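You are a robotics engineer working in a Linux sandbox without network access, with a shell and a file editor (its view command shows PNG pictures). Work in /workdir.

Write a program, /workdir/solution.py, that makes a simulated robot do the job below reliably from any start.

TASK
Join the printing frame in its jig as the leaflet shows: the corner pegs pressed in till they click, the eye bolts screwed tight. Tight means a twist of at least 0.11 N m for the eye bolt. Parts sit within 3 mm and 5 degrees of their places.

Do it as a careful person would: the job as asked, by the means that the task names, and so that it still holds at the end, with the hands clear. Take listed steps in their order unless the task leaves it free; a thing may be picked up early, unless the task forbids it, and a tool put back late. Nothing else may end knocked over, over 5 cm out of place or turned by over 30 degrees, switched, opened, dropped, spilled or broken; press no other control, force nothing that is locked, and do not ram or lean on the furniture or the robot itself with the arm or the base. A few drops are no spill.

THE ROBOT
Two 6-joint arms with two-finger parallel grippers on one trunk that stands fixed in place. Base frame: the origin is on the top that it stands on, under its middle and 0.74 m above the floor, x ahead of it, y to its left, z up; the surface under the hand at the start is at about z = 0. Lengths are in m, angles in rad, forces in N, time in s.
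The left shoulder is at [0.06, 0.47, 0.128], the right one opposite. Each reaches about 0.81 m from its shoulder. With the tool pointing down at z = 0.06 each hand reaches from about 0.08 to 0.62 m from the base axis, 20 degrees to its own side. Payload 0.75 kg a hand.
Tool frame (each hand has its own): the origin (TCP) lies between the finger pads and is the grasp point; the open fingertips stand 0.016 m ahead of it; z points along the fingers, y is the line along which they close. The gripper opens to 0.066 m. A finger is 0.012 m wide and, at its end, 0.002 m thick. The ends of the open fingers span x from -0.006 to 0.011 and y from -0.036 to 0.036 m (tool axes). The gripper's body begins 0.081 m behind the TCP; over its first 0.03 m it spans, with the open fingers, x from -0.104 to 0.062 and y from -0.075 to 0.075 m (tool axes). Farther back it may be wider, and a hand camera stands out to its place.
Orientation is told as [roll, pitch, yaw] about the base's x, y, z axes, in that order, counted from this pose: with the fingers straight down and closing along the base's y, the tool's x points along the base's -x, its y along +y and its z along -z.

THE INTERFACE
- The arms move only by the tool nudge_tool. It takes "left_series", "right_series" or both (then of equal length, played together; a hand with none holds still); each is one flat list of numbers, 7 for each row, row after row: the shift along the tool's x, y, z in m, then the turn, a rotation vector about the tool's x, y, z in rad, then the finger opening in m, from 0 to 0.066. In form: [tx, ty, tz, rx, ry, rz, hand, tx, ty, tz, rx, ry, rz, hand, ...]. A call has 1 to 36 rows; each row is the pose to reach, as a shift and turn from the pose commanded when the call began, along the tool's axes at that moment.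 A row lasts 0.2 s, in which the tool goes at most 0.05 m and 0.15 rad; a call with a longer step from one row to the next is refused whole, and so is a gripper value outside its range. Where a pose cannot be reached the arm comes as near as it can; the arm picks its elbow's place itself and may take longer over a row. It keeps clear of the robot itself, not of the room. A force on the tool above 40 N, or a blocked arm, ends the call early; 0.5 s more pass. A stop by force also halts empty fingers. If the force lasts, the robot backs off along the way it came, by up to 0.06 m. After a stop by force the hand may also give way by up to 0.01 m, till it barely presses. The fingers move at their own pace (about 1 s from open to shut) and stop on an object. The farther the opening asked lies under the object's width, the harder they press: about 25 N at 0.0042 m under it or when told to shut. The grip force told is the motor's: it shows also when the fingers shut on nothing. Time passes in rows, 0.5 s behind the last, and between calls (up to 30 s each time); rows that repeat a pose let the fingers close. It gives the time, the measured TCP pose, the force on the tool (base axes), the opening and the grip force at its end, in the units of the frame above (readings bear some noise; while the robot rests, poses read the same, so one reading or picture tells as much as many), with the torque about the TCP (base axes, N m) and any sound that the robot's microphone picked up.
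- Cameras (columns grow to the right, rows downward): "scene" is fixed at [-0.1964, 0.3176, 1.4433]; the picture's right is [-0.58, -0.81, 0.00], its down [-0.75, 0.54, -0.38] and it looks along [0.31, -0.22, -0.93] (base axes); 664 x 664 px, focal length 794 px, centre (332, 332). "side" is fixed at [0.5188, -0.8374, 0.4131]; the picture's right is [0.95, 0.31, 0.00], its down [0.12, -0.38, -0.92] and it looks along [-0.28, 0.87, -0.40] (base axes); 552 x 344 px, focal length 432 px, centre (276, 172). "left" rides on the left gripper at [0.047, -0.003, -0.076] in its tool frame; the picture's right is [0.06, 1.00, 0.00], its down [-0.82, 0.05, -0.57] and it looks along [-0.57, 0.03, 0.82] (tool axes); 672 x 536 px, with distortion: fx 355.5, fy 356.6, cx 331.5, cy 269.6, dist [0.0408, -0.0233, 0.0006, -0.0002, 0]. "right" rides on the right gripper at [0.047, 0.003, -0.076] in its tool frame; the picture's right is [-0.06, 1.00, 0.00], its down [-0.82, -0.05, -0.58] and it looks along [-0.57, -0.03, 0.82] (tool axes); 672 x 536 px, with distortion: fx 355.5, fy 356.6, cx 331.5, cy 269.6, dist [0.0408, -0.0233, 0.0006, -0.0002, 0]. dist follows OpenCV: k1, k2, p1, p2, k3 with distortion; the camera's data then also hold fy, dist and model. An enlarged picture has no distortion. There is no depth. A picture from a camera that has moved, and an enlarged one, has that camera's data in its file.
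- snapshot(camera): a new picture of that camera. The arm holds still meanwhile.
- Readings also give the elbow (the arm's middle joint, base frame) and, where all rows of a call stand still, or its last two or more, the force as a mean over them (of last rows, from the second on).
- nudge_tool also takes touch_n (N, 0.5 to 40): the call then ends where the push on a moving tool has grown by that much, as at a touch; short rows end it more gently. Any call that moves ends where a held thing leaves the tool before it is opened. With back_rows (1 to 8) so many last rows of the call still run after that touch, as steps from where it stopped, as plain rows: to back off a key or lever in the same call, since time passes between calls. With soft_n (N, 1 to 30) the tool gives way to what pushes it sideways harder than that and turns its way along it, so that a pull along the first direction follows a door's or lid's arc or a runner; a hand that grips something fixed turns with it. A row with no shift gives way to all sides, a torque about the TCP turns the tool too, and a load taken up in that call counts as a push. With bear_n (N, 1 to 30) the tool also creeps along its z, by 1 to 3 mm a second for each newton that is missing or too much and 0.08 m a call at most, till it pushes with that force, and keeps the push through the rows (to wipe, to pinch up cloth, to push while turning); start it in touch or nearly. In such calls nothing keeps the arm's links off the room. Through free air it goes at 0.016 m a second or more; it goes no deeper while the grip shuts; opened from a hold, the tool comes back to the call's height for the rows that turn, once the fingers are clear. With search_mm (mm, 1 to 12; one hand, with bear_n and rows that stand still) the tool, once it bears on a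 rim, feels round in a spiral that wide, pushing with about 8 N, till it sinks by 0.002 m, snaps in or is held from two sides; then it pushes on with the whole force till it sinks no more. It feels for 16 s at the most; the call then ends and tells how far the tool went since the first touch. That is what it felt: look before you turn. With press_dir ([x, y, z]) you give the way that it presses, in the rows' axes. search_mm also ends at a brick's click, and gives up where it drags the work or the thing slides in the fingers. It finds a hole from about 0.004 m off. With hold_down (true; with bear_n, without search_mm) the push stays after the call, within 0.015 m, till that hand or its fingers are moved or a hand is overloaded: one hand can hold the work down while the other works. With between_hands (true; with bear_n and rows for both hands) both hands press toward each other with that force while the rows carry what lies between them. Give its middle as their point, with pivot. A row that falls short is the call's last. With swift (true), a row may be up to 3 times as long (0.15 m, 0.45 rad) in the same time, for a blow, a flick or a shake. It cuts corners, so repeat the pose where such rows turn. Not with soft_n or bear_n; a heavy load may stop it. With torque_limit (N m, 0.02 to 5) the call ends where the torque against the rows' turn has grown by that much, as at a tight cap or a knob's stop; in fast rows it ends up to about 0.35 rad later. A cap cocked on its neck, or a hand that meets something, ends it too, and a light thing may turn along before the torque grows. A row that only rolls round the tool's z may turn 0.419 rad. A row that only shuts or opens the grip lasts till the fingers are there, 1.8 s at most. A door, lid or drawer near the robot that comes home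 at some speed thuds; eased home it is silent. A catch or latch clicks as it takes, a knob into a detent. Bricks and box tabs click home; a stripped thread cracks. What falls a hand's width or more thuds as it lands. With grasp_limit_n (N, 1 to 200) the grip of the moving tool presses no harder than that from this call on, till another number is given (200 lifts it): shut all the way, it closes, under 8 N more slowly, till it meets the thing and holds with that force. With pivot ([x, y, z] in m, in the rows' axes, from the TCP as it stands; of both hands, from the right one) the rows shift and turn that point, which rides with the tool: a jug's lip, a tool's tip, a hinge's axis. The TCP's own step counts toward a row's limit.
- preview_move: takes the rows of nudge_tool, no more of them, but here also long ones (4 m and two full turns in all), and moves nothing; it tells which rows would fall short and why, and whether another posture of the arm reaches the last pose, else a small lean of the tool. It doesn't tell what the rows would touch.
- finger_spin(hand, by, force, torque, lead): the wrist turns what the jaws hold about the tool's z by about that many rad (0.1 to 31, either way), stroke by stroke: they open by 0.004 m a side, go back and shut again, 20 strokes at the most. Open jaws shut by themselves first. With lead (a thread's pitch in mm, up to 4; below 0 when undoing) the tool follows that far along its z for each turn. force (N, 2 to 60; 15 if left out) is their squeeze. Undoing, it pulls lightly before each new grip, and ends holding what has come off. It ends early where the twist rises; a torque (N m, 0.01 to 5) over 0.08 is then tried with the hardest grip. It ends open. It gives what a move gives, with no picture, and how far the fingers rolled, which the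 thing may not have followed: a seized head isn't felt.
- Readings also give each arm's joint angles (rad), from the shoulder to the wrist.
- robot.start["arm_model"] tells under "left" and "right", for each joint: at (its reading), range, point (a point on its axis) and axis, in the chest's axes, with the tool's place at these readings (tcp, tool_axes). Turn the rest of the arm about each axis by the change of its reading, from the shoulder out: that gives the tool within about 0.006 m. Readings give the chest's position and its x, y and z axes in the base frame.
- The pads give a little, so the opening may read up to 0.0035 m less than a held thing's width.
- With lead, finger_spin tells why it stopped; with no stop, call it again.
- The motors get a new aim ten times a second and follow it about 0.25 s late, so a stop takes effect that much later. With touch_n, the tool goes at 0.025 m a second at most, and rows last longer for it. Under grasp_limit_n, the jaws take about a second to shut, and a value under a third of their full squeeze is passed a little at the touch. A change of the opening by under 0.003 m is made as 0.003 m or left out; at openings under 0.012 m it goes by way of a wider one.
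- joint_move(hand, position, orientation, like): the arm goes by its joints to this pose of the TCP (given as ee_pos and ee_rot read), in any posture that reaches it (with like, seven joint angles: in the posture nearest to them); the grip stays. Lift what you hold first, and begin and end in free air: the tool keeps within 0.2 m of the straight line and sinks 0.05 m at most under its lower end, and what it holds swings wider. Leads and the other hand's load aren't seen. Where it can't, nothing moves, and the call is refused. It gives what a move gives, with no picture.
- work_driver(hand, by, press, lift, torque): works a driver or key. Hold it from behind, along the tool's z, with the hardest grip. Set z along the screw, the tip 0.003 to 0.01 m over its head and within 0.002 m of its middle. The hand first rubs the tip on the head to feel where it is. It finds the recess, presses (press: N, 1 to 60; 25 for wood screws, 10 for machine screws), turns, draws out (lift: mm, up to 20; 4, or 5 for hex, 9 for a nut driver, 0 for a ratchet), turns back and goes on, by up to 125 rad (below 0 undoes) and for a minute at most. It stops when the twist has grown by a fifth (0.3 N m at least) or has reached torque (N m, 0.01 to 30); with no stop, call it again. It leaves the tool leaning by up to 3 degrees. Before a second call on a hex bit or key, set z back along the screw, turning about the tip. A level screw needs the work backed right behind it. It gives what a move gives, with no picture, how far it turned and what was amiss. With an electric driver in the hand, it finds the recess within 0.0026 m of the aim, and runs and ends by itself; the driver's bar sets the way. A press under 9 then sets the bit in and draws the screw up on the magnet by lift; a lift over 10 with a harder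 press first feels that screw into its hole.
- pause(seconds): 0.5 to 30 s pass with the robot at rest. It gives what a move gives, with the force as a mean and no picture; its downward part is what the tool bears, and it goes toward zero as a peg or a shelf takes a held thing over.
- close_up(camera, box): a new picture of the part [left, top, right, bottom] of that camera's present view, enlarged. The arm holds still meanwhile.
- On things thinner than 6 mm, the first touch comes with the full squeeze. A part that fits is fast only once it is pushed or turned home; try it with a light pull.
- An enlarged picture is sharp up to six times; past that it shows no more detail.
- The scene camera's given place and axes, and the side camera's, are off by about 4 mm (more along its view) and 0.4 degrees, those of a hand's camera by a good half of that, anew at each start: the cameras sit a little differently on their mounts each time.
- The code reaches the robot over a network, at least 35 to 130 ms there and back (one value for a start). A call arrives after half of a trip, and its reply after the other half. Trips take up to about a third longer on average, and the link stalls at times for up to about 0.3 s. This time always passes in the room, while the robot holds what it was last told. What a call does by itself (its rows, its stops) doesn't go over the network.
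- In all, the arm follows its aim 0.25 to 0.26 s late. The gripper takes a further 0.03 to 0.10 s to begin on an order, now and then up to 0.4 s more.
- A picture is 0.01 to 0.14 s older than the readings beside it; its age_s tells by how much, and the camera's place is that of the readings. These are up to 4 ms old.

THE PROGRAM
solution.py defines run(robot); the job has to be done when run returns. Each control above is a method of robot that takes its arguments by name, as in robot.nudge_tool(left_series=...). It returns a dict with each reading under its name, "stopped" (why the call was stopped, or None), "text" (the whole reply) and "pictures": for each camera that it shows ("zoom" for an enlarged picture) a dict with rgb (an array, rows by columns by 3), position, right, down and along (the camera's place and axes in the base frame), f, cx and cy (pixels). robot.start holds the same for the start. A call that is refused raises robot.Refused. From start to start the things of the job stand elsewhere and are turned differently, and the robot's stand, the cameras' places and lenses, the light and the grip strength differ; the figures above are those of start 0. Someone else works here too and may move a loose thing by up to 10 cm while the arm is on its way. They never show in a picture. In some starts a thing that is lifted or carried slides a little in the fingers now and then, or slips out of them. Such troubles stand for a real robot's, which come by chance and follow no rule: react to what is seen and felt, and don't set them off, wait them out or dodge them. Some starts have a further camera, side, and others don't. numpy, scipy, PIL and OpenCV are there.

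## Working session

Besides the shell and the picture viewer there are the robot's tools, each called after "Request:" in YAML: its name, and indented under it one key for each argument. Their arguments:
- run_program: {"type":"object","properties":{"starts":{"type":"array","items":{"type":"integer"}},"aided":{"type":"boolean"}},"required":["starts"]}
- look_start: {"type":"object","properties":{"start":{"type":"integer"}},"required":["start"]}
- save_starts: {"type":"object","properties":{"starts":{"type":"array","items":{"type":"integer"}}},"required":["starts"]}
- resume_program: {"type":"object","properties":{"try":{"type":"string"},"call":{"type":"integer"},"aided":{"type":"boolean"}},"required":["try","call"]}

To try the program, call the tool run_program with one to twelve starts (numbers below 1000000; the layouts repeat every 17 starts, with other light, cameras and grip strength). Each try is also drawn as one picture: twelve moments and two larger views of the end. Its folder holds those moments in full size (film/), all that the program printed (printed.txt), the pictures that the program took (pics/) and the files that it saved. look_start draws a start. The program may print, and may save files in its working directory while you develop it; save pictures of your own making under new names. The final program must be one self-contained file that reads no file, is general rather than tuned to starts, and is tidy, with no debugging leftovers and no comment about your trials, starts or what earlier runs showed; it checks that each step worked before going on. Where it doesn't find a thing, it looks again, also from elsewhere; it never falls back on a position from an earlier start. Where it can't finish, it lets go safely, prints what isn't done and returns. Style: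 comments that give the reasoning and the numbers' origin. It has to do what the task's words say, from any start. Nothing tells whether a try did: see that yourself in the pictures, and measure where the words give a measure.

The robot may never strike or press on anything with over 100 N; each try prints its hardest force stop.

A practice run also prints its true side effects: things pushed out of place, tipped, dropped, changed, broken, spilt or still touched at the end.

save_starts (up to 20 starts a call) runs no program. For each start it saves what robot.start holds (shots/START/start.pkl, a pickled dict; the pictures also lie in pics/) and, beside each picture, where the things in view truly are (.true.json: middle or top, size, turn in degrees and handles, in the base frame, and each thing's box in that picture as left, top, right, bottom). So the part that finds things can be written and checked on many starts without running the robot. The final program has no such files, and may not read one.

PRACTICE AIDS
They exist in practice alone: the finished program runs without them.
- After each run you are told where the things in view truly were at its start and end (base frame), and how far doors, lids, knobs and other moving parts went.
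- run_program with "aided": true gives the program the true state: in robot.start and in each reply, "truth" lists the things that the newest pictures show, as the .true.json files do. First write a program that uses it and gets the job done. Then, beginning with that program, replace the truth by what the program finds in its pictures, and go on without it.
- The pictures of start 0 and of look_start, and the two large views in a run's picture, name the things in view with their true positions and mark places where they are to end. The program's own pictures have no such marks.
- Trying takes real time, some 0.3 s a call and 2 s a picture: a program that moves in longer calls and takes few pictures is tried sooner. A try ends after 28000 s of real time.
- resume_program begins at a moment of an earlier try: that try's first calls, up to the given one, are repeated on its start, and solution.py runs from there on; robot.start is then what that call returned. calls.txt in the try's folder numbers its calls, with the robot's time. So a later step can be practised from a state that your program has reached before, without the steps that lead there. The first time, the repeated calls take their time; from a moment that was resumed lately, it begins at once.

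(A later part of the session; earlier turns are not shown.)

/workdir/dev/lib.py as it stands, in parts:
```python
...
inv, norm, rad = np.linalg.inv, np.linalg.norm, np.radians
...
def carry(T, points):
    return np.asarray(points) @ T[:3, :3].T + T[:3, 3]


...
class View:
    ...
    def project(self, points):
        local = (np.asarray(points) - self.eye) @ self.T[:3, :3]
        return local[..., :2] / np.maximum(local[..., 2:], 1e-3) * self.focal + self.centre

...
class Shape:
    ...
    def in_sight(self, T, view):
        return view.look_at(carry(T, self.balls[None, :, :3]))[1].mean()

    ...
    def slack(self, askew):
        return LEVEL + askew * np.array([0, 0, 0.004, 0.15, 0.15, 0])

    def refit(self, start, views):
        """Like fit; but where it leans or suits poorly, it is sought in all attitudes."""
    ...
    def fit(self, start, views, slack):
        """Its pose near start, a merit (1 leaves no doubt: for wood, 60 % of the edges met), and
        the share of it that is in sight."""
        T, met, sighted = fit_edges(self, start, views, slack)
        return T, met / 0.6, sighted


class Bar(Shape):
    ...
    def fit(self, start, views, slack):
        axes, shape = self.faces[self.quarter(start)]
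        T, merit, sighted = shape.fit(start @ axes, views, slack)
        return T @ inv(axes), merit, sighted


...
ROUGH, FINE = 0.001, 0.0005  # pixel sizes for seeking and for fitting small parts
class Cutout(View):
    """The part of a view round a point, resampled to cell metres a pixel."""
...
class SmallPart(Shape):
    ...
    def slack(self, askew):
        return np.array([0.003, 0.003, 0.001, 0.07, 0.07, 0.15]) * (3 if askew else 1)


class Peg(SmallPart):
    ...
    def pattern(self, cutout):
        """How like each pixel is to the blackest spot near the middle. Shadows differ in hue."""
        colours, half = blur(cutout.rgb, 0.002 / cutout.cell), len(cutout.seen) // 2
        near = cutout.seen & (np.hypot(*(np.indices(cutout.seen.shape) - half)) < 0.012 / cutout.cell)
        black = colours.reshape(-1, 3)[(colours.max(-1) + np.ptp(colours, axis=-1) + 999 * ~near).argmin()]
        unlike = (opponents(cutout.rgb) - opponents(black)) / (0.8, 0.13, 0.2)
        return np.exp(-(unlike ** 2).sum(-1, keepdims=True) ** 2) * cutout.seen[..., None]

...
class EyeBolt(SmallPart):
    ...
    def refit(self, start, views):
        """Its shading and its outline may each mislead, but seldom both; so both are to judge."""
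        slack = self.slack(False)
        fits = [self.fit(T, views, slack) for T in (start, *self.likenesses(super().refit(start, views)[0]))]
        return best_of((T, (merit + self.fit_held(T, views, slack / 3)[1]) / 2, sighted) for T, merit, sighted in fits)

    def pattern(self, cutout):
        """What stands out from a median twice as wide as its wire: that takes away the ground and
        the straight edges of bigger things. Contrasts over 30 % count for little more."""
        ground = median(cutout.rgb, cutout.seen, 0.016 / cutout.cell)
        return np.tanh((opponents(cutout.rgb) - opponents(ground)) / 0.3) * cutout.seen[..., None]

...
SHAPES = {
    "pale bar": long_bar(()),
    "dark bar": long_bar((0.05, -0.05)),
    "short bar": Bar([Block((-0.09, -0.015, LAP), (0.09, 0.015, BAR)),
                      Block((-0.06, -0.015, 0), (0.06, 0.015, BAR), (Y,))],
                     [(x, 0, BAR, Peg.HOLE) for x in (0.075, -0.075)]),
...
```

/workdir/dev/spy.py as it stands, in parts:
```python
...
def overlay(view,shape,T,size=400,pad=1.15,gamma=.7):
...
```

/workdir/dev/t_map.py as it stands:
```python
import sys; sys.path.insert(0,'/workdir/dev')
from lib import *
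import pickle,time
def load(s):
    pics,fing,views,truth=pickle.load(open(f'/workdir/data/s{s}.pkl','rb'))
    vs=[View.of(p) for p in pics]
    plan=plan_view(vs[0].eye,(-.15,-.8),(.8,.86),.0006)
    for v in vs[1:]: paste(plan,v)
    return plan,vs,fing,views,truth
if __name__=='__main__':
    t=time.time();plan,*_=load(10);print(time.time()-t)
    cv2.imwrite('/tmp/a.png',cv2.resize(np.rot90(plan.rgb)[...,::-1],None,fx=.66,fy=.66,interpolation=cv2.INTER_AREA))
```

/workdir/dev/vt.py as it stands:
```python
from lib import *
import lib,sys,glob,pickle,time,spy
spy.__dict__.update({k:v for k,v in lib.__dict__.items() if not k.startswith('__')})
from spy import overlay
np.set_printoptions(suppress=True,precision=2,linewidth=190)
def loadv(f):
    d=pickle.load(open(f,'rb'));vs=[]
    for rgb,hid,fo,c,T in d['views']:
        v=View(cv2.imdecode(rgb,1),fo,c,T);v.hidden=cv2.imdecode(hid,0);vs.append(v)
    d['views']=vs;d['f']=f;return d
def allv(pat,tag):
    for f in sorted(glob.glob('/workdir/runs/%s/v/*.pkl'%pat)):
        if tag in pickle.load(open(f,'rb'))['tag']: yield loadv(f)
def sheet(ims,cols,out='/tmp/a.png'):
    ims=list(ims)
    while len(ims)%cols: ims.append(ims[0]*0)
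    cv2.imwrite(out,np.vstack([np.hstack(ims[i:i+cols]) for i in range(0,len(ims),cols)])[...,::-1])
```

View /tmp/a.png

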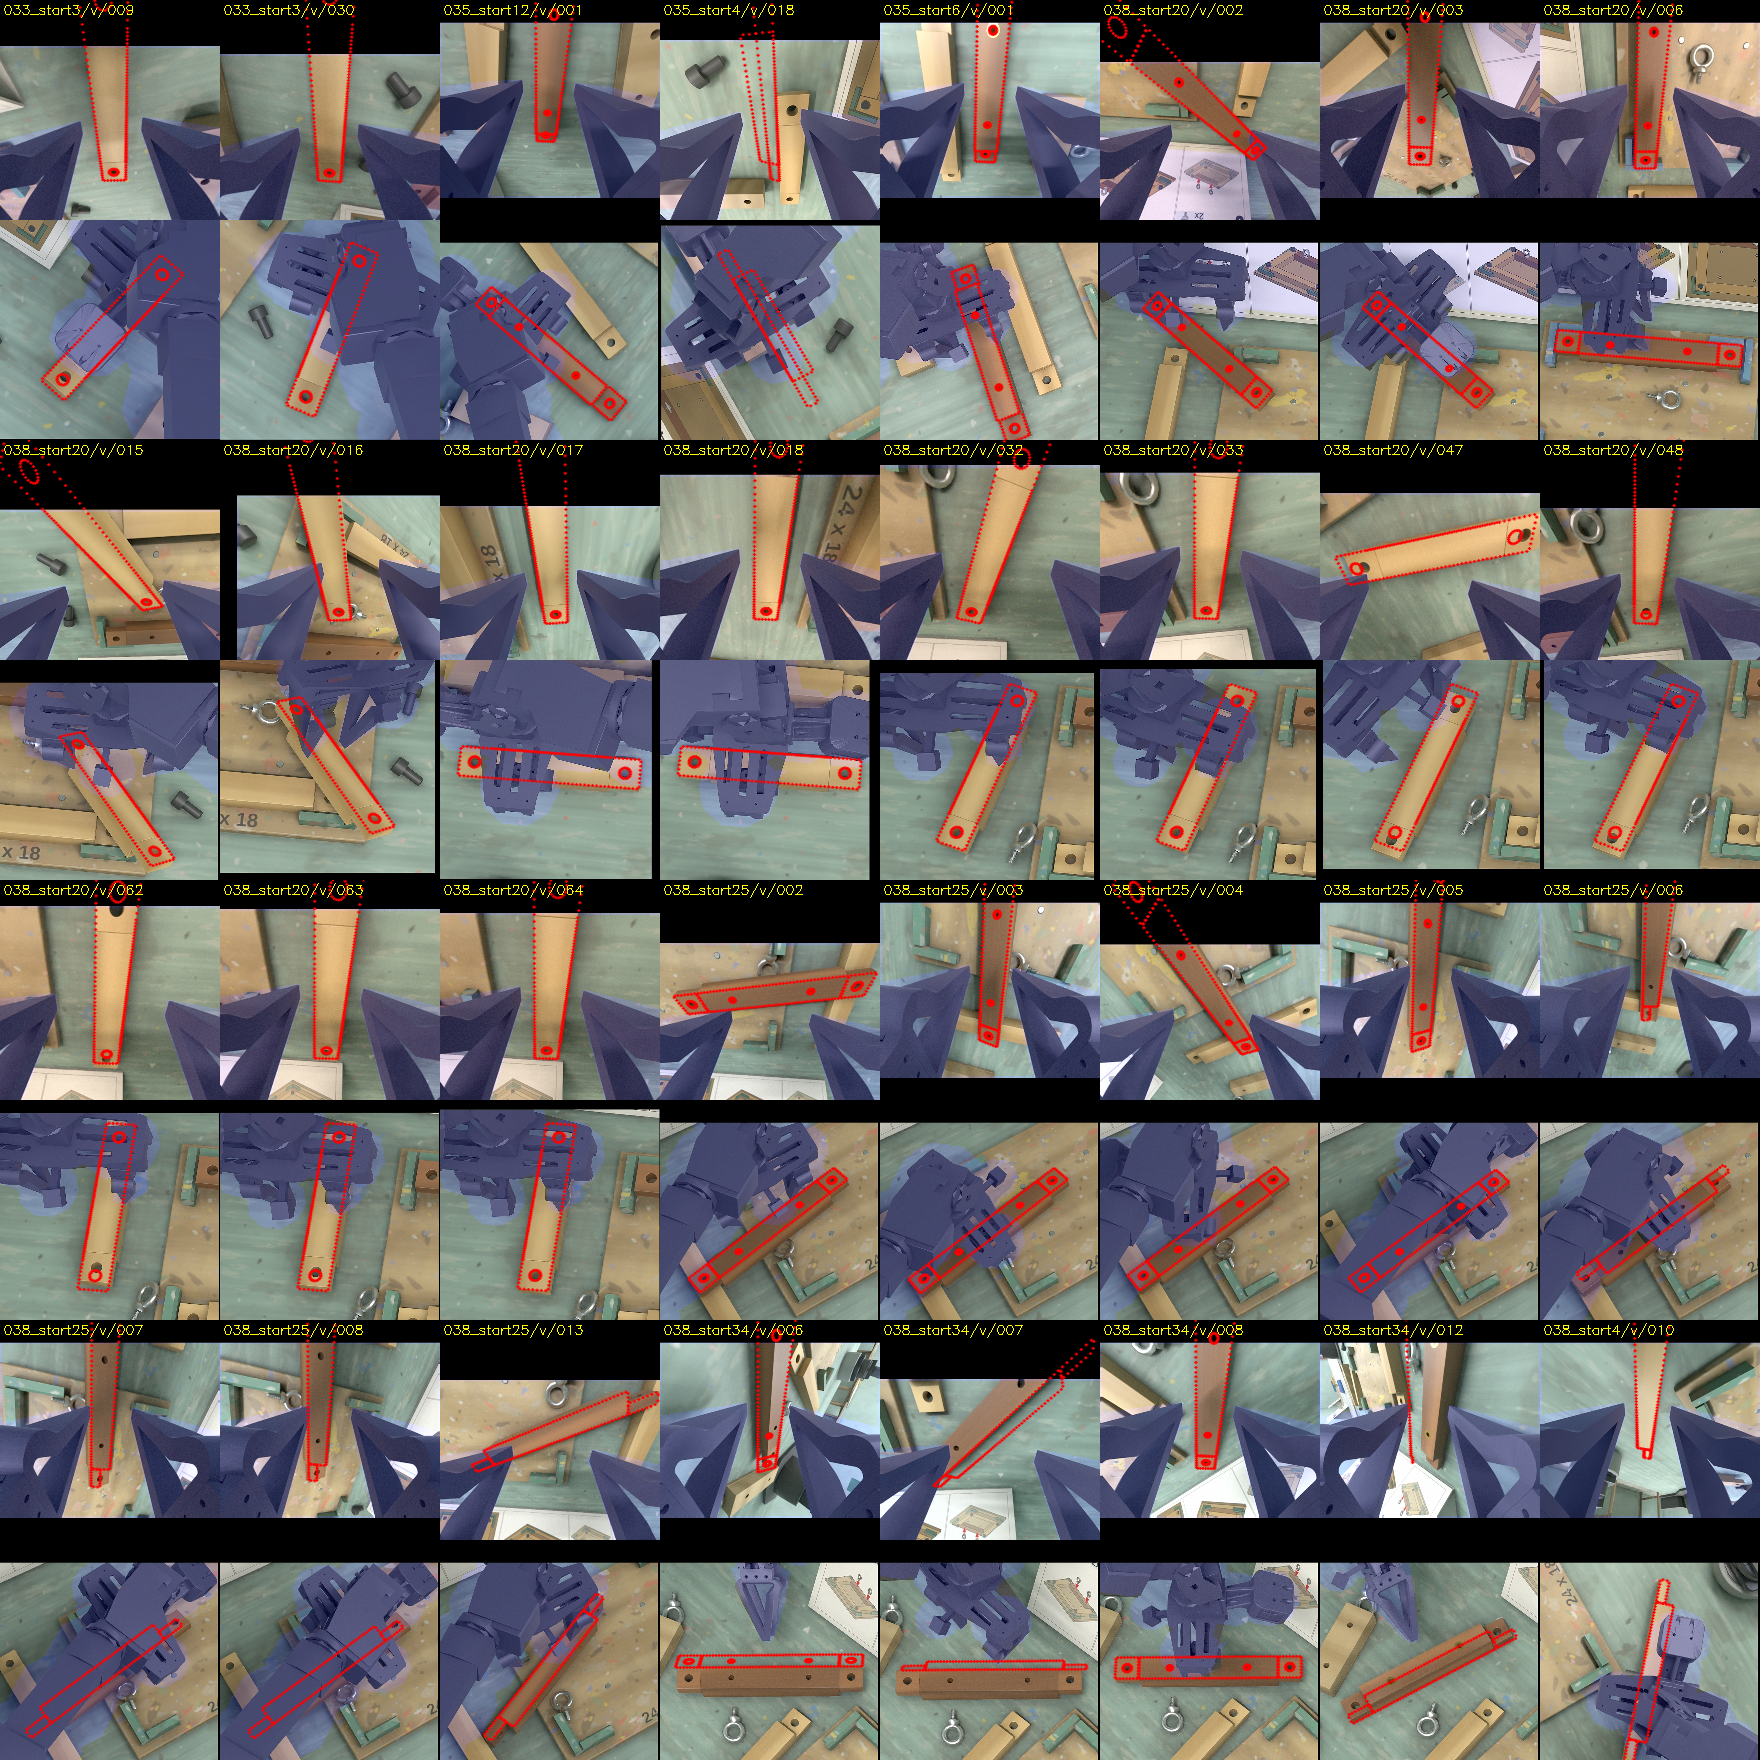

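```bash
cd /workdir/dev; grep -e SETBACK -e DROP -e 'examine peg' -e 'thing peg \[' -e 'TAKE peg' ../runs/038_start30/log.txt | sed 's/  */ /g; s/ < work.*//; s/array//g' | grep -v True | sed -n '22,80p' | cut -c1-140; grep -n 'examine peg' ../runs/038_start30/log.txt | sed 's/.*merit//' | tr '\n' ';'
```

```text
#420 SETBACK a peg has slipped from the fingers @ call < send < grip < follow < travel < bring < set_small
 thing peg [ 264.5 -270.5 7.8] 1.25 False (([ 271., -267., 8.]), ([6.5, 3.5, 0.2]), 18.0, 79)
 thing peg [ 220.4 -246.7 7.8] 1.25 False (([ 227., -243., 8.]), ([6.6, 3.7, 0.2]), -31.0, 79)
 thing peg [ 148.3 -330.8 7.8] 1.20 False (([ 156., -327., 8.]), ([7.7, 3.8, 0.2]), -94.0, 79)
 thing peg [ 252.9 -128.6 7.8] 1.22 False (([ 260., -126., 8.]), ([7.1, 2.6, 0.2]), -152.0, 79)
 #444 TAKE peg [ 252.9 -128.6 7.8] cpu 62
 examine peg [ -0.1 -0. 0.2 -11.2 -0.3 -2.9] merit 1.22/1.22 nv 3 n 4 v 28
DROP peg [345.6 95. 106.6]
#464 SETBACK a peg has slipped from the fingers @ call < send < grip < follow < travel < bring < set_small
 thing peg [ 264.5 -270.5 7.8] 1.25 False (([ 271., -267., 8.]), ([6.5, 3.5, 0.2]), 18.0, 79)
 thing peg [ 220.4 -246.7 7.8] 1.25 False (([ 227., -243., 8.]), ([6.6, 3.7, 0.2]), -31.0, 79)
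 thing peg [ 148.3 -330.8 7.8] 1.20 False (([ 156., -327., 8.]), ([7.7, 3.8, 0.2]), -94.0, 79)
 thing peg [243.2 67.3 19.5] 0.67 False (([249., 70., 20.]), ([5.8, 2.7, 0.5]), 91.0, 79)
 #496 TAKE peg [243.2 67.3 19.5] cpu 72
 examine peg [-0.3 0.5 0.2 7.2 20.5 26.8] merit 0.91/0.82 nv 3 n 9 v 29
#504 SETBACK a peg isn't where it was @ take < fetch < set_small
 examine peg [0. 0. 0. 0. 0. 0.] merit 0.91/0.66 nv 3 n 7 v 30
 thing peg [ 264.5 -270.5 7.8] 1.25 False (([ 271., -267., 8.]), ([6.5, 3.5, 0.2]), 18.0, 79)
 thing peg [ 220.4 -246.7 7.8] 1.25 False (([ 227., -243., 8.]), ([6.6, 3.7, 0.2]), -31.0, 79)
 thing peg [ 148.3 -330.8 7.8] 1.20 False (([ 156., -327., 8.]), ([7.7, 3.8, 0.2]), -94.0, 79)
 thing peg [243.3 68.3 19.4] 1.04 False (([249., 70., 20.]), ([5.7, 1.7, 0.6]), 91.0, 79)
 #537 TAKE peg [243.3 68.3 19.4] cpu 90
#542 SETBACK a peg isn't where it was @ take < fetch < set_small
 examine peg [0. 0. 0. 0. 0. 0.] merit 1.04/0.55 nv 1 n 7 v 31
 thing peg [ 264.5 -270.5 7.8] 1.25 False (([ 271., -267., 8.]), ([6.5, 3.5, 0.2]), 18.0, 79)
 thing peg [ 220.4 -246.7 7.8] 1.25 False (([ 227., -243., 8.]), ([6.6, 3.7, 0.2]), -31.0, 79)
 thing peg [ 148.3 -330.8 7.8] 1.20 False (([ 156., -327., 8.]), ([7.7, 3.8, 0.2]), -94.0, 79)
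 thing peg [ 701. -405.2 7.9] 0.51 False (([ 271., -267., 8.]), ([-430. , 138.2, 0.1]), 18.0, 79)
 #566 TAKE peg [ 220.4 -246.7 7.8] cpu 102
 examine peg [-0. -0.1 0.1 -1.5 8.8 -4.7] merit 1.24/1.24 nv 3 n 4 v 32
 #629 TAKE peg [ 264.5 -270.5 7.8] cpu 104
 examine peg [-0. -0. -0. -2.7 8.5 -1. ] merit 1.24/1.24 nv 2 n 4 v 35
 examine peg [ 0.1 -0.9 -0.1 5.3 9.1 -0.1] merit 1.22/1.22 nv 1 n 2 v 36
 #660 TAKE peg [ 279.4 -272.1 7.8] cpu 107
 examine peg [ 0.1 -0.1 -0. 2.3 3.9 1.6] merit 1.20/1.20 nv 2 n 4 v 37
 #715 TAKE peg [ 148.3 -330.8 7.8] cpu 109
 examine peg [ -0.1 -0. 0.1 -15.5 -11.4 4.7] merit 1.20/1.20 nv 2 n 4 v 40
 #766 TAKE peg [ 701. -405.2 7.9] cpu 112
#770 SETBACK a peg isn't where it was @ take < fetch < set_small
 examine peg [0. 0. 0. 0. 0. 0.] merit 0.51/0.40 nv 1 n 7 v 43
 thing peg [146. 159.4 7.8] 0.60 False (([209., 156., 31.]), ([63. , -3.4, 23.2]), -67.0, 1)
 #796 TAKE peg [146. 159.4 7.8] cpu 122
#800 SETBACK a peg isn't where it was @ take < fetch < set_small
 examine peg [0. 0. 0. 0. 0. 0.] merit 0.60/0.64 nv 1 n 7 v 44
 thing peg [223.2 71.7 32.6] 0.67 False (([249., 70., 20.]), ([ 25.8, -1.7, -12.6]), 91.0, 79)
 #825 TAKE peg [223.2 71.7 32.6] cpu 130
 examine peg [ -0.1 -10.1 -23.5 193.5 -38.2 44.6] merit 0.82/0.72 nv 2 askew n 7 v 45
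 examine peg [ -3.7 3.1 9.1 -144.5 -1052.5 2843.4] merit 0.83/0.53 nv 2 askew n 14 v 46
#837 SETBACK a peg isn't where it was @ take < fetch < set_small
 examine peg [0. 0. 0. 0. 0. 0.] merit 0.83/0.60 nv 2 askew n 7 v 47
 thing peg [217. 59.9 34.9] 0.57 False (([249., 70., 20.]), ([ 32. , 10.1, -14.9]), 91.0, 79)
 #870 TAKE peg [217. 59.9 34.9] cpu 150
#876 SETBACK a peg isn't where it was @ take < fetch < set_small
 examine peg [0. 0. 0. 0. 0. 0.] merit 0.57/0.70 nv 1 askew n 7 v 48
 thing peg [223.6 88.8 20. ] 0.66 False (([249., 70., 20.]), ([ 25.4, -18.8, -0. ]), 91.0, 79)
 #900 TAKE peg [223.6 88.8 20. ] cpu 159
 examine peg [ -2.5 -3.9 0.1 -1.7 -2.1 -59.3] merit 0.80/0.42 nv 2 n 14 v 49
 examine peg [ 5.6 -12.6 -7.4 -726. 589.4 -1345.1] merit 1.04/0.56 nv 1 askew n 14 v 50
#912 SETBACK a peg isn't where it was @ take < fetch < set_small
 1.24/1.24 nv 2  n 4 v 27; 1.22/1.22 nv 3  n 4 v 28; 0.91/0.82 nv 3  n 9 v 29; 0.91/0.66 nv 3  n 7 v 30; 1.04/0.55 nv 1  n 7 v 31; 1.24/1.24 nv 3  n 4 v 32; 1.24/1.24 nv 2  n 4 v 35; 1.22/1.22 nv 1  n 2 v 36; 1.20/1.20 nv 2  n 4 v 37; 1.20/1.20 nv 2  n 4 v 40; 0.51/0.40 nv 1  n 7 v 43; 0.60/0.64 nv 1  n 7 v 44; 0.82/0.72 nv 2 askew n 7 v 45; 0.83/0.53 nv 2 askew n 14 v 46; 0.83/0.60 nv 2 askew n 7 v 47; 0.57/0.70 nv 1 askew n 7 v 48; 0.80/0.42 nv 2  n 14 v 49; 1.04/0.56 nv 1 askew n 14 v 50; 1.04/0.60 nv 1 askew n 7 v 51; 0.97/0.78 nv 2  n 7 v 52; 0.94/0.41 nv 3  n 14 v 53; 1.21/1.21 nv 2  n 2 v 54; 1.22/1.22 nv 3  n 4 v 55;
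```

```bash
cd /workdir/dev; cat > t_tmp.py <<'EOF'
from vt import *
ims=[]
for n in (29,30,31,45,46,49,50,51,52,53):
    d=loadv('/workdir/runs/038_start30/v/%03d.pkl'%n)
    im=np.vstack([overlay(v,SHAPES['peg'],d['T'],260,2.2) for v in d['views']]);cv2.putText(im,str(n),(3,14),0,.45,(255,255,0));ims.append(im)
sheet(ims,5)
EOF
./py t_tmp.py
```

```text
(no output)
```

View /tmp/a.png

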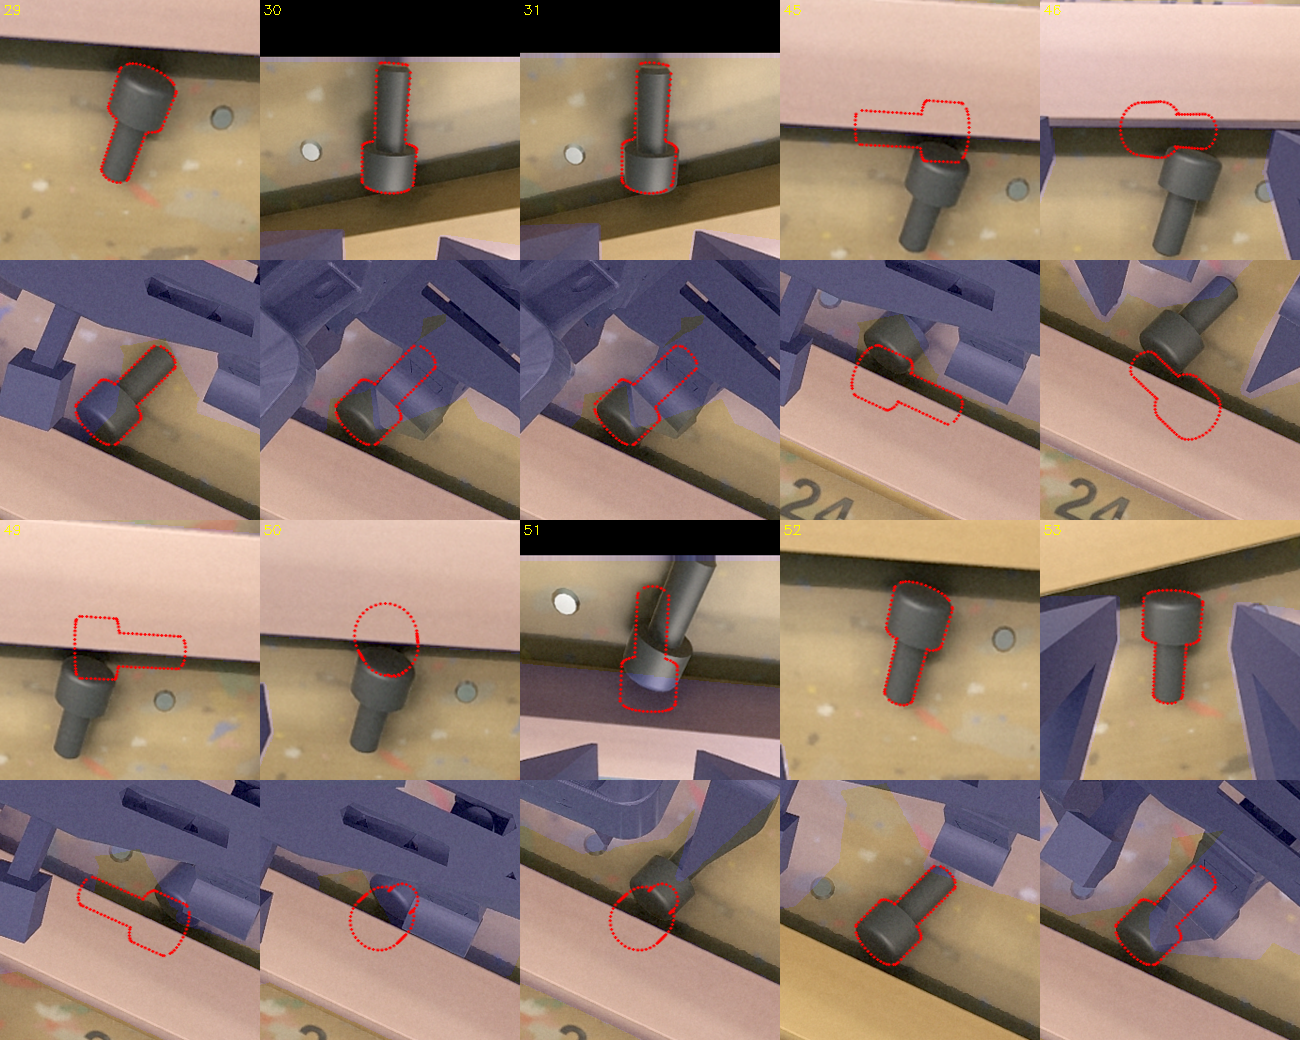

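```bash
cd /workdir/dev; cat > t_tmp.py <<'EOF'
from vt import *
sh=SHAPES['peg']
for n in (29,30,31,43,44,45,46,47,48,49,50,51,52,53):
    d=loadv('/workdir/runs/038_start30/v/%03d.pkl'%n)
    vs=[v for v in d['views'] if sh.in_sight(d['T0'],v)>.2]
    T,m,s=sh.refit(d['T0'],vs)
    inner=np.outer(np.linspace(.003,.031,15),Z)
    blk=[]
    for v in vs:
        c=Cutout(v,carry(T,Z*sh.HEAD),.045,ROUGH);p=sh.pattern(c)[...,0];u=c.project(carry(T,inner)).round().astype(int);blk.append(p[u[:,1],u[:,0]].mean())
    print(n,'%.2f sighted %.2f moved %.1f'%(m,s,norm(carry(T,sh.middle)-carry(d['T0'],sh.middle))*1e3),np.array([sh.fit(T,[v],sh.slack(False)/3)[1] for v in vs]),np.array(blk))
EOF
./py t_tmp.py; grep -h 'examine peg' ../runs/03[58]*/log.txt | grep -v '\[0. 0. 0. 0' | sed 's/.*merit //; s/\/.*//' | sort -n | head -30 | tr '\n' ' '; echo;  grep -h 'examine bolt' ../runs/038*/log.txt | grep -v '\[0. 0. 0. 0' | sed 's/.*merit //; s/\/.*//' | sort -n | head -30 | tr '\n' ' '; grep -h SETBACK ../runs/038_start{4,24,26,33}/log.txt | sed 's/#[0-9]* //; s/ @.*//' | sort | uniq -c
```

```text
29 1.03 sighted 1.00 moved 0.7 [1.01 1.07] [0. 0.]
30 0.79 sighted 1.00 moved 0.6 [0.84 0.46] [0.2 0. ]
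31 0.79 sighted 1.00 moved 1.2 [0.89 0.52] [0.34 0.02]
43 0.47 sighted 1.00 moved 1.7 [0.48 0.58] [0.92 0.78]
44 0.64 sighted 0.49 moved 16.7 [0.64] [0.72]
45 0.82 sighted 0.48 moved 25.5 [0.91 0.69] [0. 0.]
46 0.83 sighted 0.51 moved 10.3 [0.74 0.84] [0.43 0.04]
47 0.63 sighted 0.45 moved 15.3 [0.66] [0.]
48 0.78 sighted 1.00 moved 17.4 [0.75 0.44] [0. 0.]
49 0.80 sighted 0.48 moved 4.6 [0.78 0.52] [0. 0.]
50 1.04 sighted 0.52 moved 15.7 [1.01] [0.48]
51 0.76 sighted 0.53 moved 7.6 [0.81 0.55] [0.17 0.13]
52 0.97 sighted 1.00 moved 24.7 [0.93 1.03] [0. 0.]
53 0.93 sighted 1.00 moved 0.4 [0.96 0.91] [0. 0.]
0.80 0.82 0.83 0.91 0.94 0.94 0.94 0.96 0.97 0.97 0.98 0.99 0.99 1.00 1.02 1.02 1.02 1.04 1.04 1.05 1.05 1.05 1.05 1.06 1.06 1.07 1.07 1.07 1.07 1.08 
0.94 0.95 0.95 0.98 1.00 1.01 1.02 1.03 1.03 1.05 1.05 1.05 1.07 1.07 1.10 1.11 1.11 1.12 1.12 1.12 1.12 1.13 1.14 1.15 1.18 1.19 1.19 1.19 1.20 1.22       8 SETBACK a bolt has slipped from the fingers
      3 SETBACK a pale bar has slipped from the fingers
      1 SETBACK a pale bar isn't where it was
      3 SETBACK a peg had to be drawn into the open
      8 SETBACK a peg has slipped from the fingers
      3 SETBACK a short bar has slipped from the fingers
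      1 SETBACK the right arm refuses a move: it found no way there; nothing moved
```

```bash
cd /workdir/dev; cat t_set.py ds.py mkset.py; ls ../data/set | wc -l; ls ../data/set | tr '\n' ' '
```

```text
from ds import *
from multiprocessing import Pool
cv2.setNumThreads(1)
def one(n):
    plan,room,truth,d=get(n);t0=time.process_time()
    if d['first']!=n:
        p0,r0,tr0,_=get(d['first']);r0.things=tr0;room.ground.plan=p0.without(r0.bodies(),4)
        P=list(places(room.jig.T))
        room.things=[t for t in truth if 'holder' in t.kind or any(p.kind==t.kind and norm((p.T[:3,3]-t.middle)[:2])<.004 for p in P)]
    old=list(room.things);room.spot(plan)
    if d['first']==n: room.finish_chart()
    out='%s %.0fs %s'%(n,time.process_time()-t0,''.join('clutter%s'%t.middle[:2] for t in room.fixed[4:]));ims=[]
    for t in room.things[len(old):]:
        o=min((o for o in truth if o.kind==t.kind),key=lambda o:norm(o.middle-t.middle));e=norm(o.middle-t.middle)*1e3;ax=2*(t.kind in SMALL);a=between(t.T[:3,ax],o.T[:3,ax]);a=a if ax else min(a,np.pi-a)
        if e>3 or t.merit<1 or t.askew: out+=' | %s%s m%.2f e%.0f a%.2f'%(t.kind,'*'*t.askew,t.merit,e,a);ims.append(cv2.putText(overlay(plan,t.shape,t.T,200,1.3),n,(3,12),0,.4,(255,255,0)))
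    for o in truth:
        if all(t.kind!=o.kind or norm(o.middle-t.middle)>.015 for t in room.things): out+=' | MISSED %s %s'%(o.kind,o.middle.round(3));ims.append(cv2.putText(overlay(plan,o.shape,o.T,200,1.3),n+' missed',(3,12),0,.4,(255,255,0)))
    return out,ims
with Pool(2) as p:
    I=[]
    for r,ims in p.imap(one,[n for n in NAMES if any(n.startswith(a) for a in sys.argv[1:])]): print(r);I+=ims
if I: sheet(I[:28],7)
from vt import *
import os
NAMES=sorted(f[:-4] for f in os.listdir('/workdir/data/set'))
def room0(): return Room([np.array([.06,y,.128]) for y in(.47,-.47)])
def get(name):
    d=loadv(f'/workdir/data/set/{name}.pkl');plan=d['views'][0];room=room0();room.jig=Thing('jig',d['jig']);room.fixed.append(Thing('leaflet',d['leaf']));room.ground=Ground(plan,room.jig)
    return plan,room,[Thing(*t) for t in d['truth']],d
"""builds data/set/NAME.pkl: plan, jig pose, wood things, truth of all things (plan frame)"""
import sys,os,glob,pickle
import tools
from vt import *
os.makedirs('/workdir/data/set',exist_ok=True)
def store(name,plan,truth,first=None):
    room=tools.room0()
    if first is None: room.chart(plan);jig=room.jig.T;leaf=room.fixed[-1].T
    else: plan.T=first['views'][0][4];jig=first['jig'];leaf=first['leaf']
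    d=dict(views=[(cv2.imencode('.jpg',plan.rgb,[1,97])[1],cv2.imencode('.png',plan.hidden)[1],plan.focal,plan.centre,plan.T)],jig=jig,leaf=leaf)
    if first is None:
        wood=find_wood(Tones(plan),room.ground.height,[k for k in STOCK if k not in SMALL])
        A=np.array([min((t for t in truth if t.kind==w.kind),key=lambda t:norm(t.middle-w.middle)).middle[:2] for w in wood]);B=np.array([w.middle[:2] for w in wood])
        a,b=A@(1,1j),B@(1,1j);k=((b-b.mean())*(a-a.mean()).conj()).sum()/(abs(a-a.mean())**2).sum();d['map']=(k,b.mean()-k*a.mean());d['first']=name
    else: d['map']=first['map'];d['first']=first['first']
    k,c=d['map'];d['truth']=[]
    for t in truth:
        p=k*(t.middle[:2]@(1,1j))+c;d['truth'].append((t.kind,shift((p.real-t.middle[0],p.imag-t.middle[1],0))@t.T))
    pickle.dump(d,open(f'/workdir/data/set/{name}.pkl','wb'));return d
for a in sys.argv[1:]:
    if a=='K':
        for K in range(15): store('K%02d'%K,*tools.plan_of(K))
        continue
    for run in sorted(glob.glob(f'/workdir/runs/{a}*')):
        first=last=None
        for n in range(1,40):
            if not os.path.exists(f'{run}/plan{n}.pkl'): break
            d=loadv(f'{run}/plan{n}.pkl');truth=[]
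            for t in d['truth'].values():
                kind,T=tools.truthT(t)
                if kind and all(o.kind!=kind or norm(o.middle-Thing(kind,T).middle)>.004 for o in truth): truth.append(Thing(kind,T))
            P=np.array([t.middle for t in truth])
            if last is not None and norm(P[:,None]-last,axis=2).min(1).max()<.006: continue
            last=P;r=store('%s_%02d'%(os.path.basename(run).replace('start',''),n),d['views'][0],truth,first);first=first or r
47
033_0_01.pkl 033_0_02.pkl 033_0_09.pkl 033_10_01.pkl 033_11_01.pkl 033_11_02.pkl 033_11_03.pkl 033_11_05.pkl 033_11_06.pkl 033_11_07.pkl 033_11_09.pkl 033_11_10.pkl 033_11_11.pkl 033_13_01.pkl 033_13_02.pkl 033_13_05.pkl 033_1_01.pkl 033_1_02.pkl 033_1_03.pkl 033_1_04.pkl 033_1_06.pkl 033_2_01.pkl 033_3_01.pkl 033_3_02.pkl 033_3_03.pkl 033_3_04.pkl 033_3_05.pkl 033_3_06.pkl 033_3_07.pkl 033_3_09.pkl 033_4_01.pkl 033_4_03.pkl K00.pkl K01.pkl K02.pkl K03.pkl K04.pkl K05.pkl K06.pkl K07.pkl K08.pkl K09.pkl K10.pkl K11.pkl K12.pkl K13.pkl K14.pkl 
```

```bash
cd /workdir/dev; time ./py mkset.py 038 2>&1 | tail -3; ls ../data/set | grep -c 038; time ./py t_set.py 038 > /tmp/before.txt 2>&1; grep '|' /tmp/before.txt | sed 's/clutter\[[^]]*\]//g' | cut -c1-200
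```

```text
    if last is not None and norm(P[:,None]-last,axis=2).min(1).max()<.006: continue
                                 ~~~~~~~~~^~~~~
ValueError: operands could not be broadcast together with shapes (0,1) (12,3) 
6
    if e>3 or t.merit<1 or t.askew: out+=' | %s%s m%.2f e%.0f a%.2f'%(t.kind,'*'*t.askew,t.merit,e,a);ims.append(cv2.putText(overlay(plan,t.shape,t.T,200,1.3),n,(3,12),0,.4,(255,255,0)))
real	0m4.697s
user	0m4.206s
sys	0m0.337s

real	0m11.358s
user	0m21.161s
sys	0m0.828s
```

```bash
cd /workdir/dev; tail -8 /tmp/before.txt | cut -c1-200; sed -i 's/            if last is not None and norm/            if len(P)<10 or last is not None and norm/' mkset.py; sed -i "s/'\*'\*t.askew/'*'*bool(t.askew)/" t_set.py; grep -n -A14 'def truthT' tools.py; ./py mkset.py 038 2>&1 | tail -3; ls ../data/set | grep -c 038; time ./py t_set.py 038 > /tmp/before.txt 2>&1; grep '|' /tmp/before.txt | sed 's/clutter\[[^]]*\]//g' | cut -c1-200
```

```text
Traceback (most recent call last):
  File "/workdir/dev/t_set.py", line 21, in <module>
    for r,ims in p.imap(one,[n for n in NAMES if any(n.startswith(a) for a in sys.argv[1:])]): print(r);I+=ims
                 ~~~~~~^^^^^^^^^^^^^^^^^^^^^^^^^^^^^^^^^^^^^^^^^^^^^^^^^^^^^^^^^^^^^^^^^^^^^^
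TypeError: can't multiply sequence by non-int of type 'numpy.bool'
2:def truthT(t):
3-    n=t['name'];y=rad(t['yaw']);c=np.array(t['centre'])
4-    kind={'pale long bar':'pale bar','dark long bar':'dark bar','short bar':'short bar','corner peg':'peg','eye bolt':'bolt','peg holder':'peg holder','eye bolt holder':'bolt holder'}.get(n)
5-    if kind is None: return None,None
6-    if kind in('peg','bolt'):
7-        R=turn(Z*y)@turn(X*rad(t['tilt']));return kind,pose(R,c)@shift(-SHAPES[kind].middle)
8-    return kind,flat(c[0],c[1],c[2]-t['size'][2]/2,y+(0 if 'long' in n else np.pi/2))
9-def overlay(view,shape,T,size=400,pad=1.15,centre=None,radius=None,gamma=.7):
10-    m=carry(T,shape.middle if centre is None else centre);c=view.project(m);r=(radius or shape.radius)*pad*view.scale(m);k=size/2/r
11-    M=np.array([[k,0,size/2-k*c[0]],[0,k,size/2-k*c[1]]])
12-    im=cv2.warpAffine(view.rgb,M,(size,size),flags=cv2.INTER_CUBIC);im=(255*(im/255.)**gamma).astype('u1')
13-    hid=cv2.warpAffine(view.hidden,M,(size,size),flags=0)>0;im[hid,2]=np.minimum(im[hid,2].astype(int)+40,255)
14-    if isinstance(shape,EyeBolt): shape.skin=shape.skins[FINE];e=shape.skin[abs((unit(shape.skin[:,3:])*unit(carry(inv(T),view.eye)-shape.skin[:,:3])).sum(1))<.13][::3]
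15-    else: e=shape.edges(carry(inv(T),view.eye))
16-    for u in (view.project(carry(T,e[:,:3]))-c)*k+size/2: cv2.circle(im,(int(u[0]*16),int(u[1]*16)),14,(255,0,0),-1,cv2.LINE_AA,4)
62
038_20_01 11s  | bolt* m1.07 e1 a0.12
038_20_02 33s  | bolt* m1.05 e2 a0.13 | MISSED dark bar [0.43 0.16 0.03]
038_20_03 37s  | bolt* m0.78 e1 a0.18 | MISSED pale bar [0.32 0.16 0.03]
038_20_06 6s  | bolt* m1.14 e1 a0.12
038_20_07 33s  | bolt* m1.15 e1 a0.12 | bolt* m0.73 e4 a0.07 | MISSED short bar [ 0.28 -0.11  0.04]
038_20_08 7s  | bolt* m1.15 e1 a0.10
038_20_10 6s  | bolt* m1.12 e1 a0.10
038_20_11 6s  | bolt* m1.13 e1 a0.10
038_20_12 7s  | bolt* m1.13 e1 a0.10
038_24_01 8s  | bolt m0.97 e2 a0.04
038_24_02 4s  | bolt m1.03 e5 a0.58
038_24_03 4s  | bolt m1.05 e5 a0.60
038_24_04 4s  | bolt m1.05 e5 a0.58
038_24_05 3s  | bolt m1.06 e5 a0.60
038_25_01 8s  | peg m0.98 e1 a2.19
038_25_02 38s  | dark bar* m1.28 e9 a0.05 | bolt* m0.78 e18 a2.26 | MISSED bolt [0.29 0.12 0.02]
038_25_04 36s  | peg m0.98 e0 a2.19
038_25_05 35s  | dark bar* m1.27 e2 a0.05 | peg m0.99 e0 a2.19
038_25_06 8s  | peg* m0.64 e6 a1.86
038_25_07 41s  | dark bar* m1.49 e1 a0.02 | bolt m0.97 e2 a0.05
038_25_08 36s  | dark bar* m1.41 e1 a0.03 | peg m0.99 e1 a2.19
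038_26_01 9s  | peg m0.92 e5 a1.61 | peg* m0.72 e70 a1.88 | MISSED peg [ 0.12 -0.2   0.01]
038_26_02 8s  | peg m1.06 e4 a2.20 | peg m0.82 e7 a1.74
038_26_03 8s  | peg* m0.88 e12 a2.85 | peg* m0.87 e4 a1.72 | peg* m0.80 e75 a1.77 | MISSED peg [ 0.12 -0.2   0.01]
038_26_04 7s  | peg* m0.84 e68 a1.25 | peg* m0.82 e18 a1.52 | MISSED peg [ 0.12 -0.2   0.01] | MISSED peg [ 0.4  -0.49  0.01]
038_26_06 6s  | bolt* m1.19 e2 a3.01
038_30_03 4s  | pale bar m1.31 e17 a0.01 | MISSED pale bar [0.2  0.17 0.04]
038_30_06 5s  | MISSED peg [0.24 0.07 0.02]
038_30_09 5s  | MISSED peg [0.24 0.07 0.02]
038_33_03 4s  | peg* m1.17 e9 a0.04
038_34_01 8s  | peg* m0.92 e8 a2.45
038_34_02 55s  | dark bar m1.09 e123 a0.86 | pale bar* m1.00 e122 a0.86 | peg* m0.90 e30 a1.33 | MISSED pale bar [0.22 0.27 0.01] | MISSED dark bar [0.34 0.29 0.03] | MISSED peg [ 0.41 -0.28  0.01]
038_34_03 29s  | MISSED dark bar [0.34 0.33 0.02]
038_34_04 32s  | peg* m0.72 e21 a1.85 | MISSED peg [ 0.41 -0.28  0.01]
038_34_05 30s  | dark bar* m1.49 e1 a0.01
038_34_06 32s  | dark bar* m1.49 e0 a0.01 | peg* m0.71 e21 a1.85 | MISSED peg [ 0.41 -0.28  0.01]
038_4_01 8s  | bolt m1.01 e3 a0.51 | peg m0.90 e1 a1.54 | peg* m0.71 e19 a1.26 | MISSED peg [ 0.28 -0.57  0.01]
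038_4_02 37s  | pale bar* m1.50 e1 a0.01 | peg m0.91 e0 a0.88 | peg* m0.87 e15 a1.56 | bolt m0.87 e9 a0.09 | MISSED peg [ 0.32 -0.33  0.01]
038_4_04 11s  | peg m0.90 e5 a1.54 | bolt m0.84 e9 a0.08 | peg m0.65 e4 a0.95
038_4_05 37s  | pale bar* m0.87 e33 a0.14 | peg* m0.87 e15 a1.56 | bolt m0.85 e10 a0.08 | peg* m0.76 e16 a1.18 | MISSED pale bar [ 0.26 -0.08  0.03] | MISSED peg [ 0.28 -0.57  0.01] | MISSED peg [ 0.3
038_4_06 11s  | peg m0.94 e0 a0.87 | bolt m0.90 e8 a0.09 | peg* m0.87 e12 a1.56
038_4_07 12s  | peg* m1.00 e12 a2.79 | peg m0.91 e5 a1.53 | bolt m0.87 e10 a0.08 | peg m0.68 e1 a0.71
038_4_08 10s  | peg* m1.17 e13 a3.08 | peg* m0.87 e12 a1.56 | bolt m0.87 e8 a0.08 | peg* m0.82 e16 a1.18 | MISSED peg [ 0.28 -0.57  0.01]
038_4_09 9s  | peg m0.89 e1 a1.53 | bolt m0.86 e9 a0.08 | peg m0.74 e6 a0.98
038_4_10 8s  | bolt m0.86 e9 a0.08 | peg m0.71 e4 a0.84
038_4_11 10s  | bolt m0.88 e9 a0.08 | peg m0.68 e4 a0.84
real	6m56.726s
user	13m18.109s
sys	0m19.549s
```

```bash
cd /workdir/dev; ./py t_set.py 038_25_01 038_26_01 038_34_01 038_4_01 038_26_04 038_4_08 038_30_06 | cut -c1-220
```

```text
038_25_01 8s clutter[ 0.5  -0.71]clutter[ 0.67 -0.62]clutter[ 0.43 -0.74] | peg m0.98 e1 a2.19
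038_26_01 8s  | peg m0.92 e5 a1.61 | peg* m0.72 e70 a1.88 | MISSED peg [ 0.12 -0.2   0.01]
038_26_04 6s  | peg* m0.84 e68 a1.25 | peg* m0.82 e18 a1.52 | MISSED peg [ 0.12 -0.2   0.01] | MISSED peg [ 0.4  -0.49  0.01]
038_30_06 5s  | MISSED peg [0.24 0.07 0.02]
038_34_01 7s  | peg* m0.92 e8 a2.45
038_4_01 7s clutter[ 0.67 -0.71] | bolt m1.01 e3 a0.51 | peg m0.90 e1 a1.54 | peg* m0.71 e19 a1.26 | MISSED peg [ 0.28 -0.57  0.01]
038_4_08 9s  | peg* m1.17 e13 a3.08 | peg* m0.87 e12 a1.56 | bolt m0.87 e8 a0.08 | peg* m0.82 e16 a1.18 | MISSED peg [ 0.28 -0.57  0.01]
```

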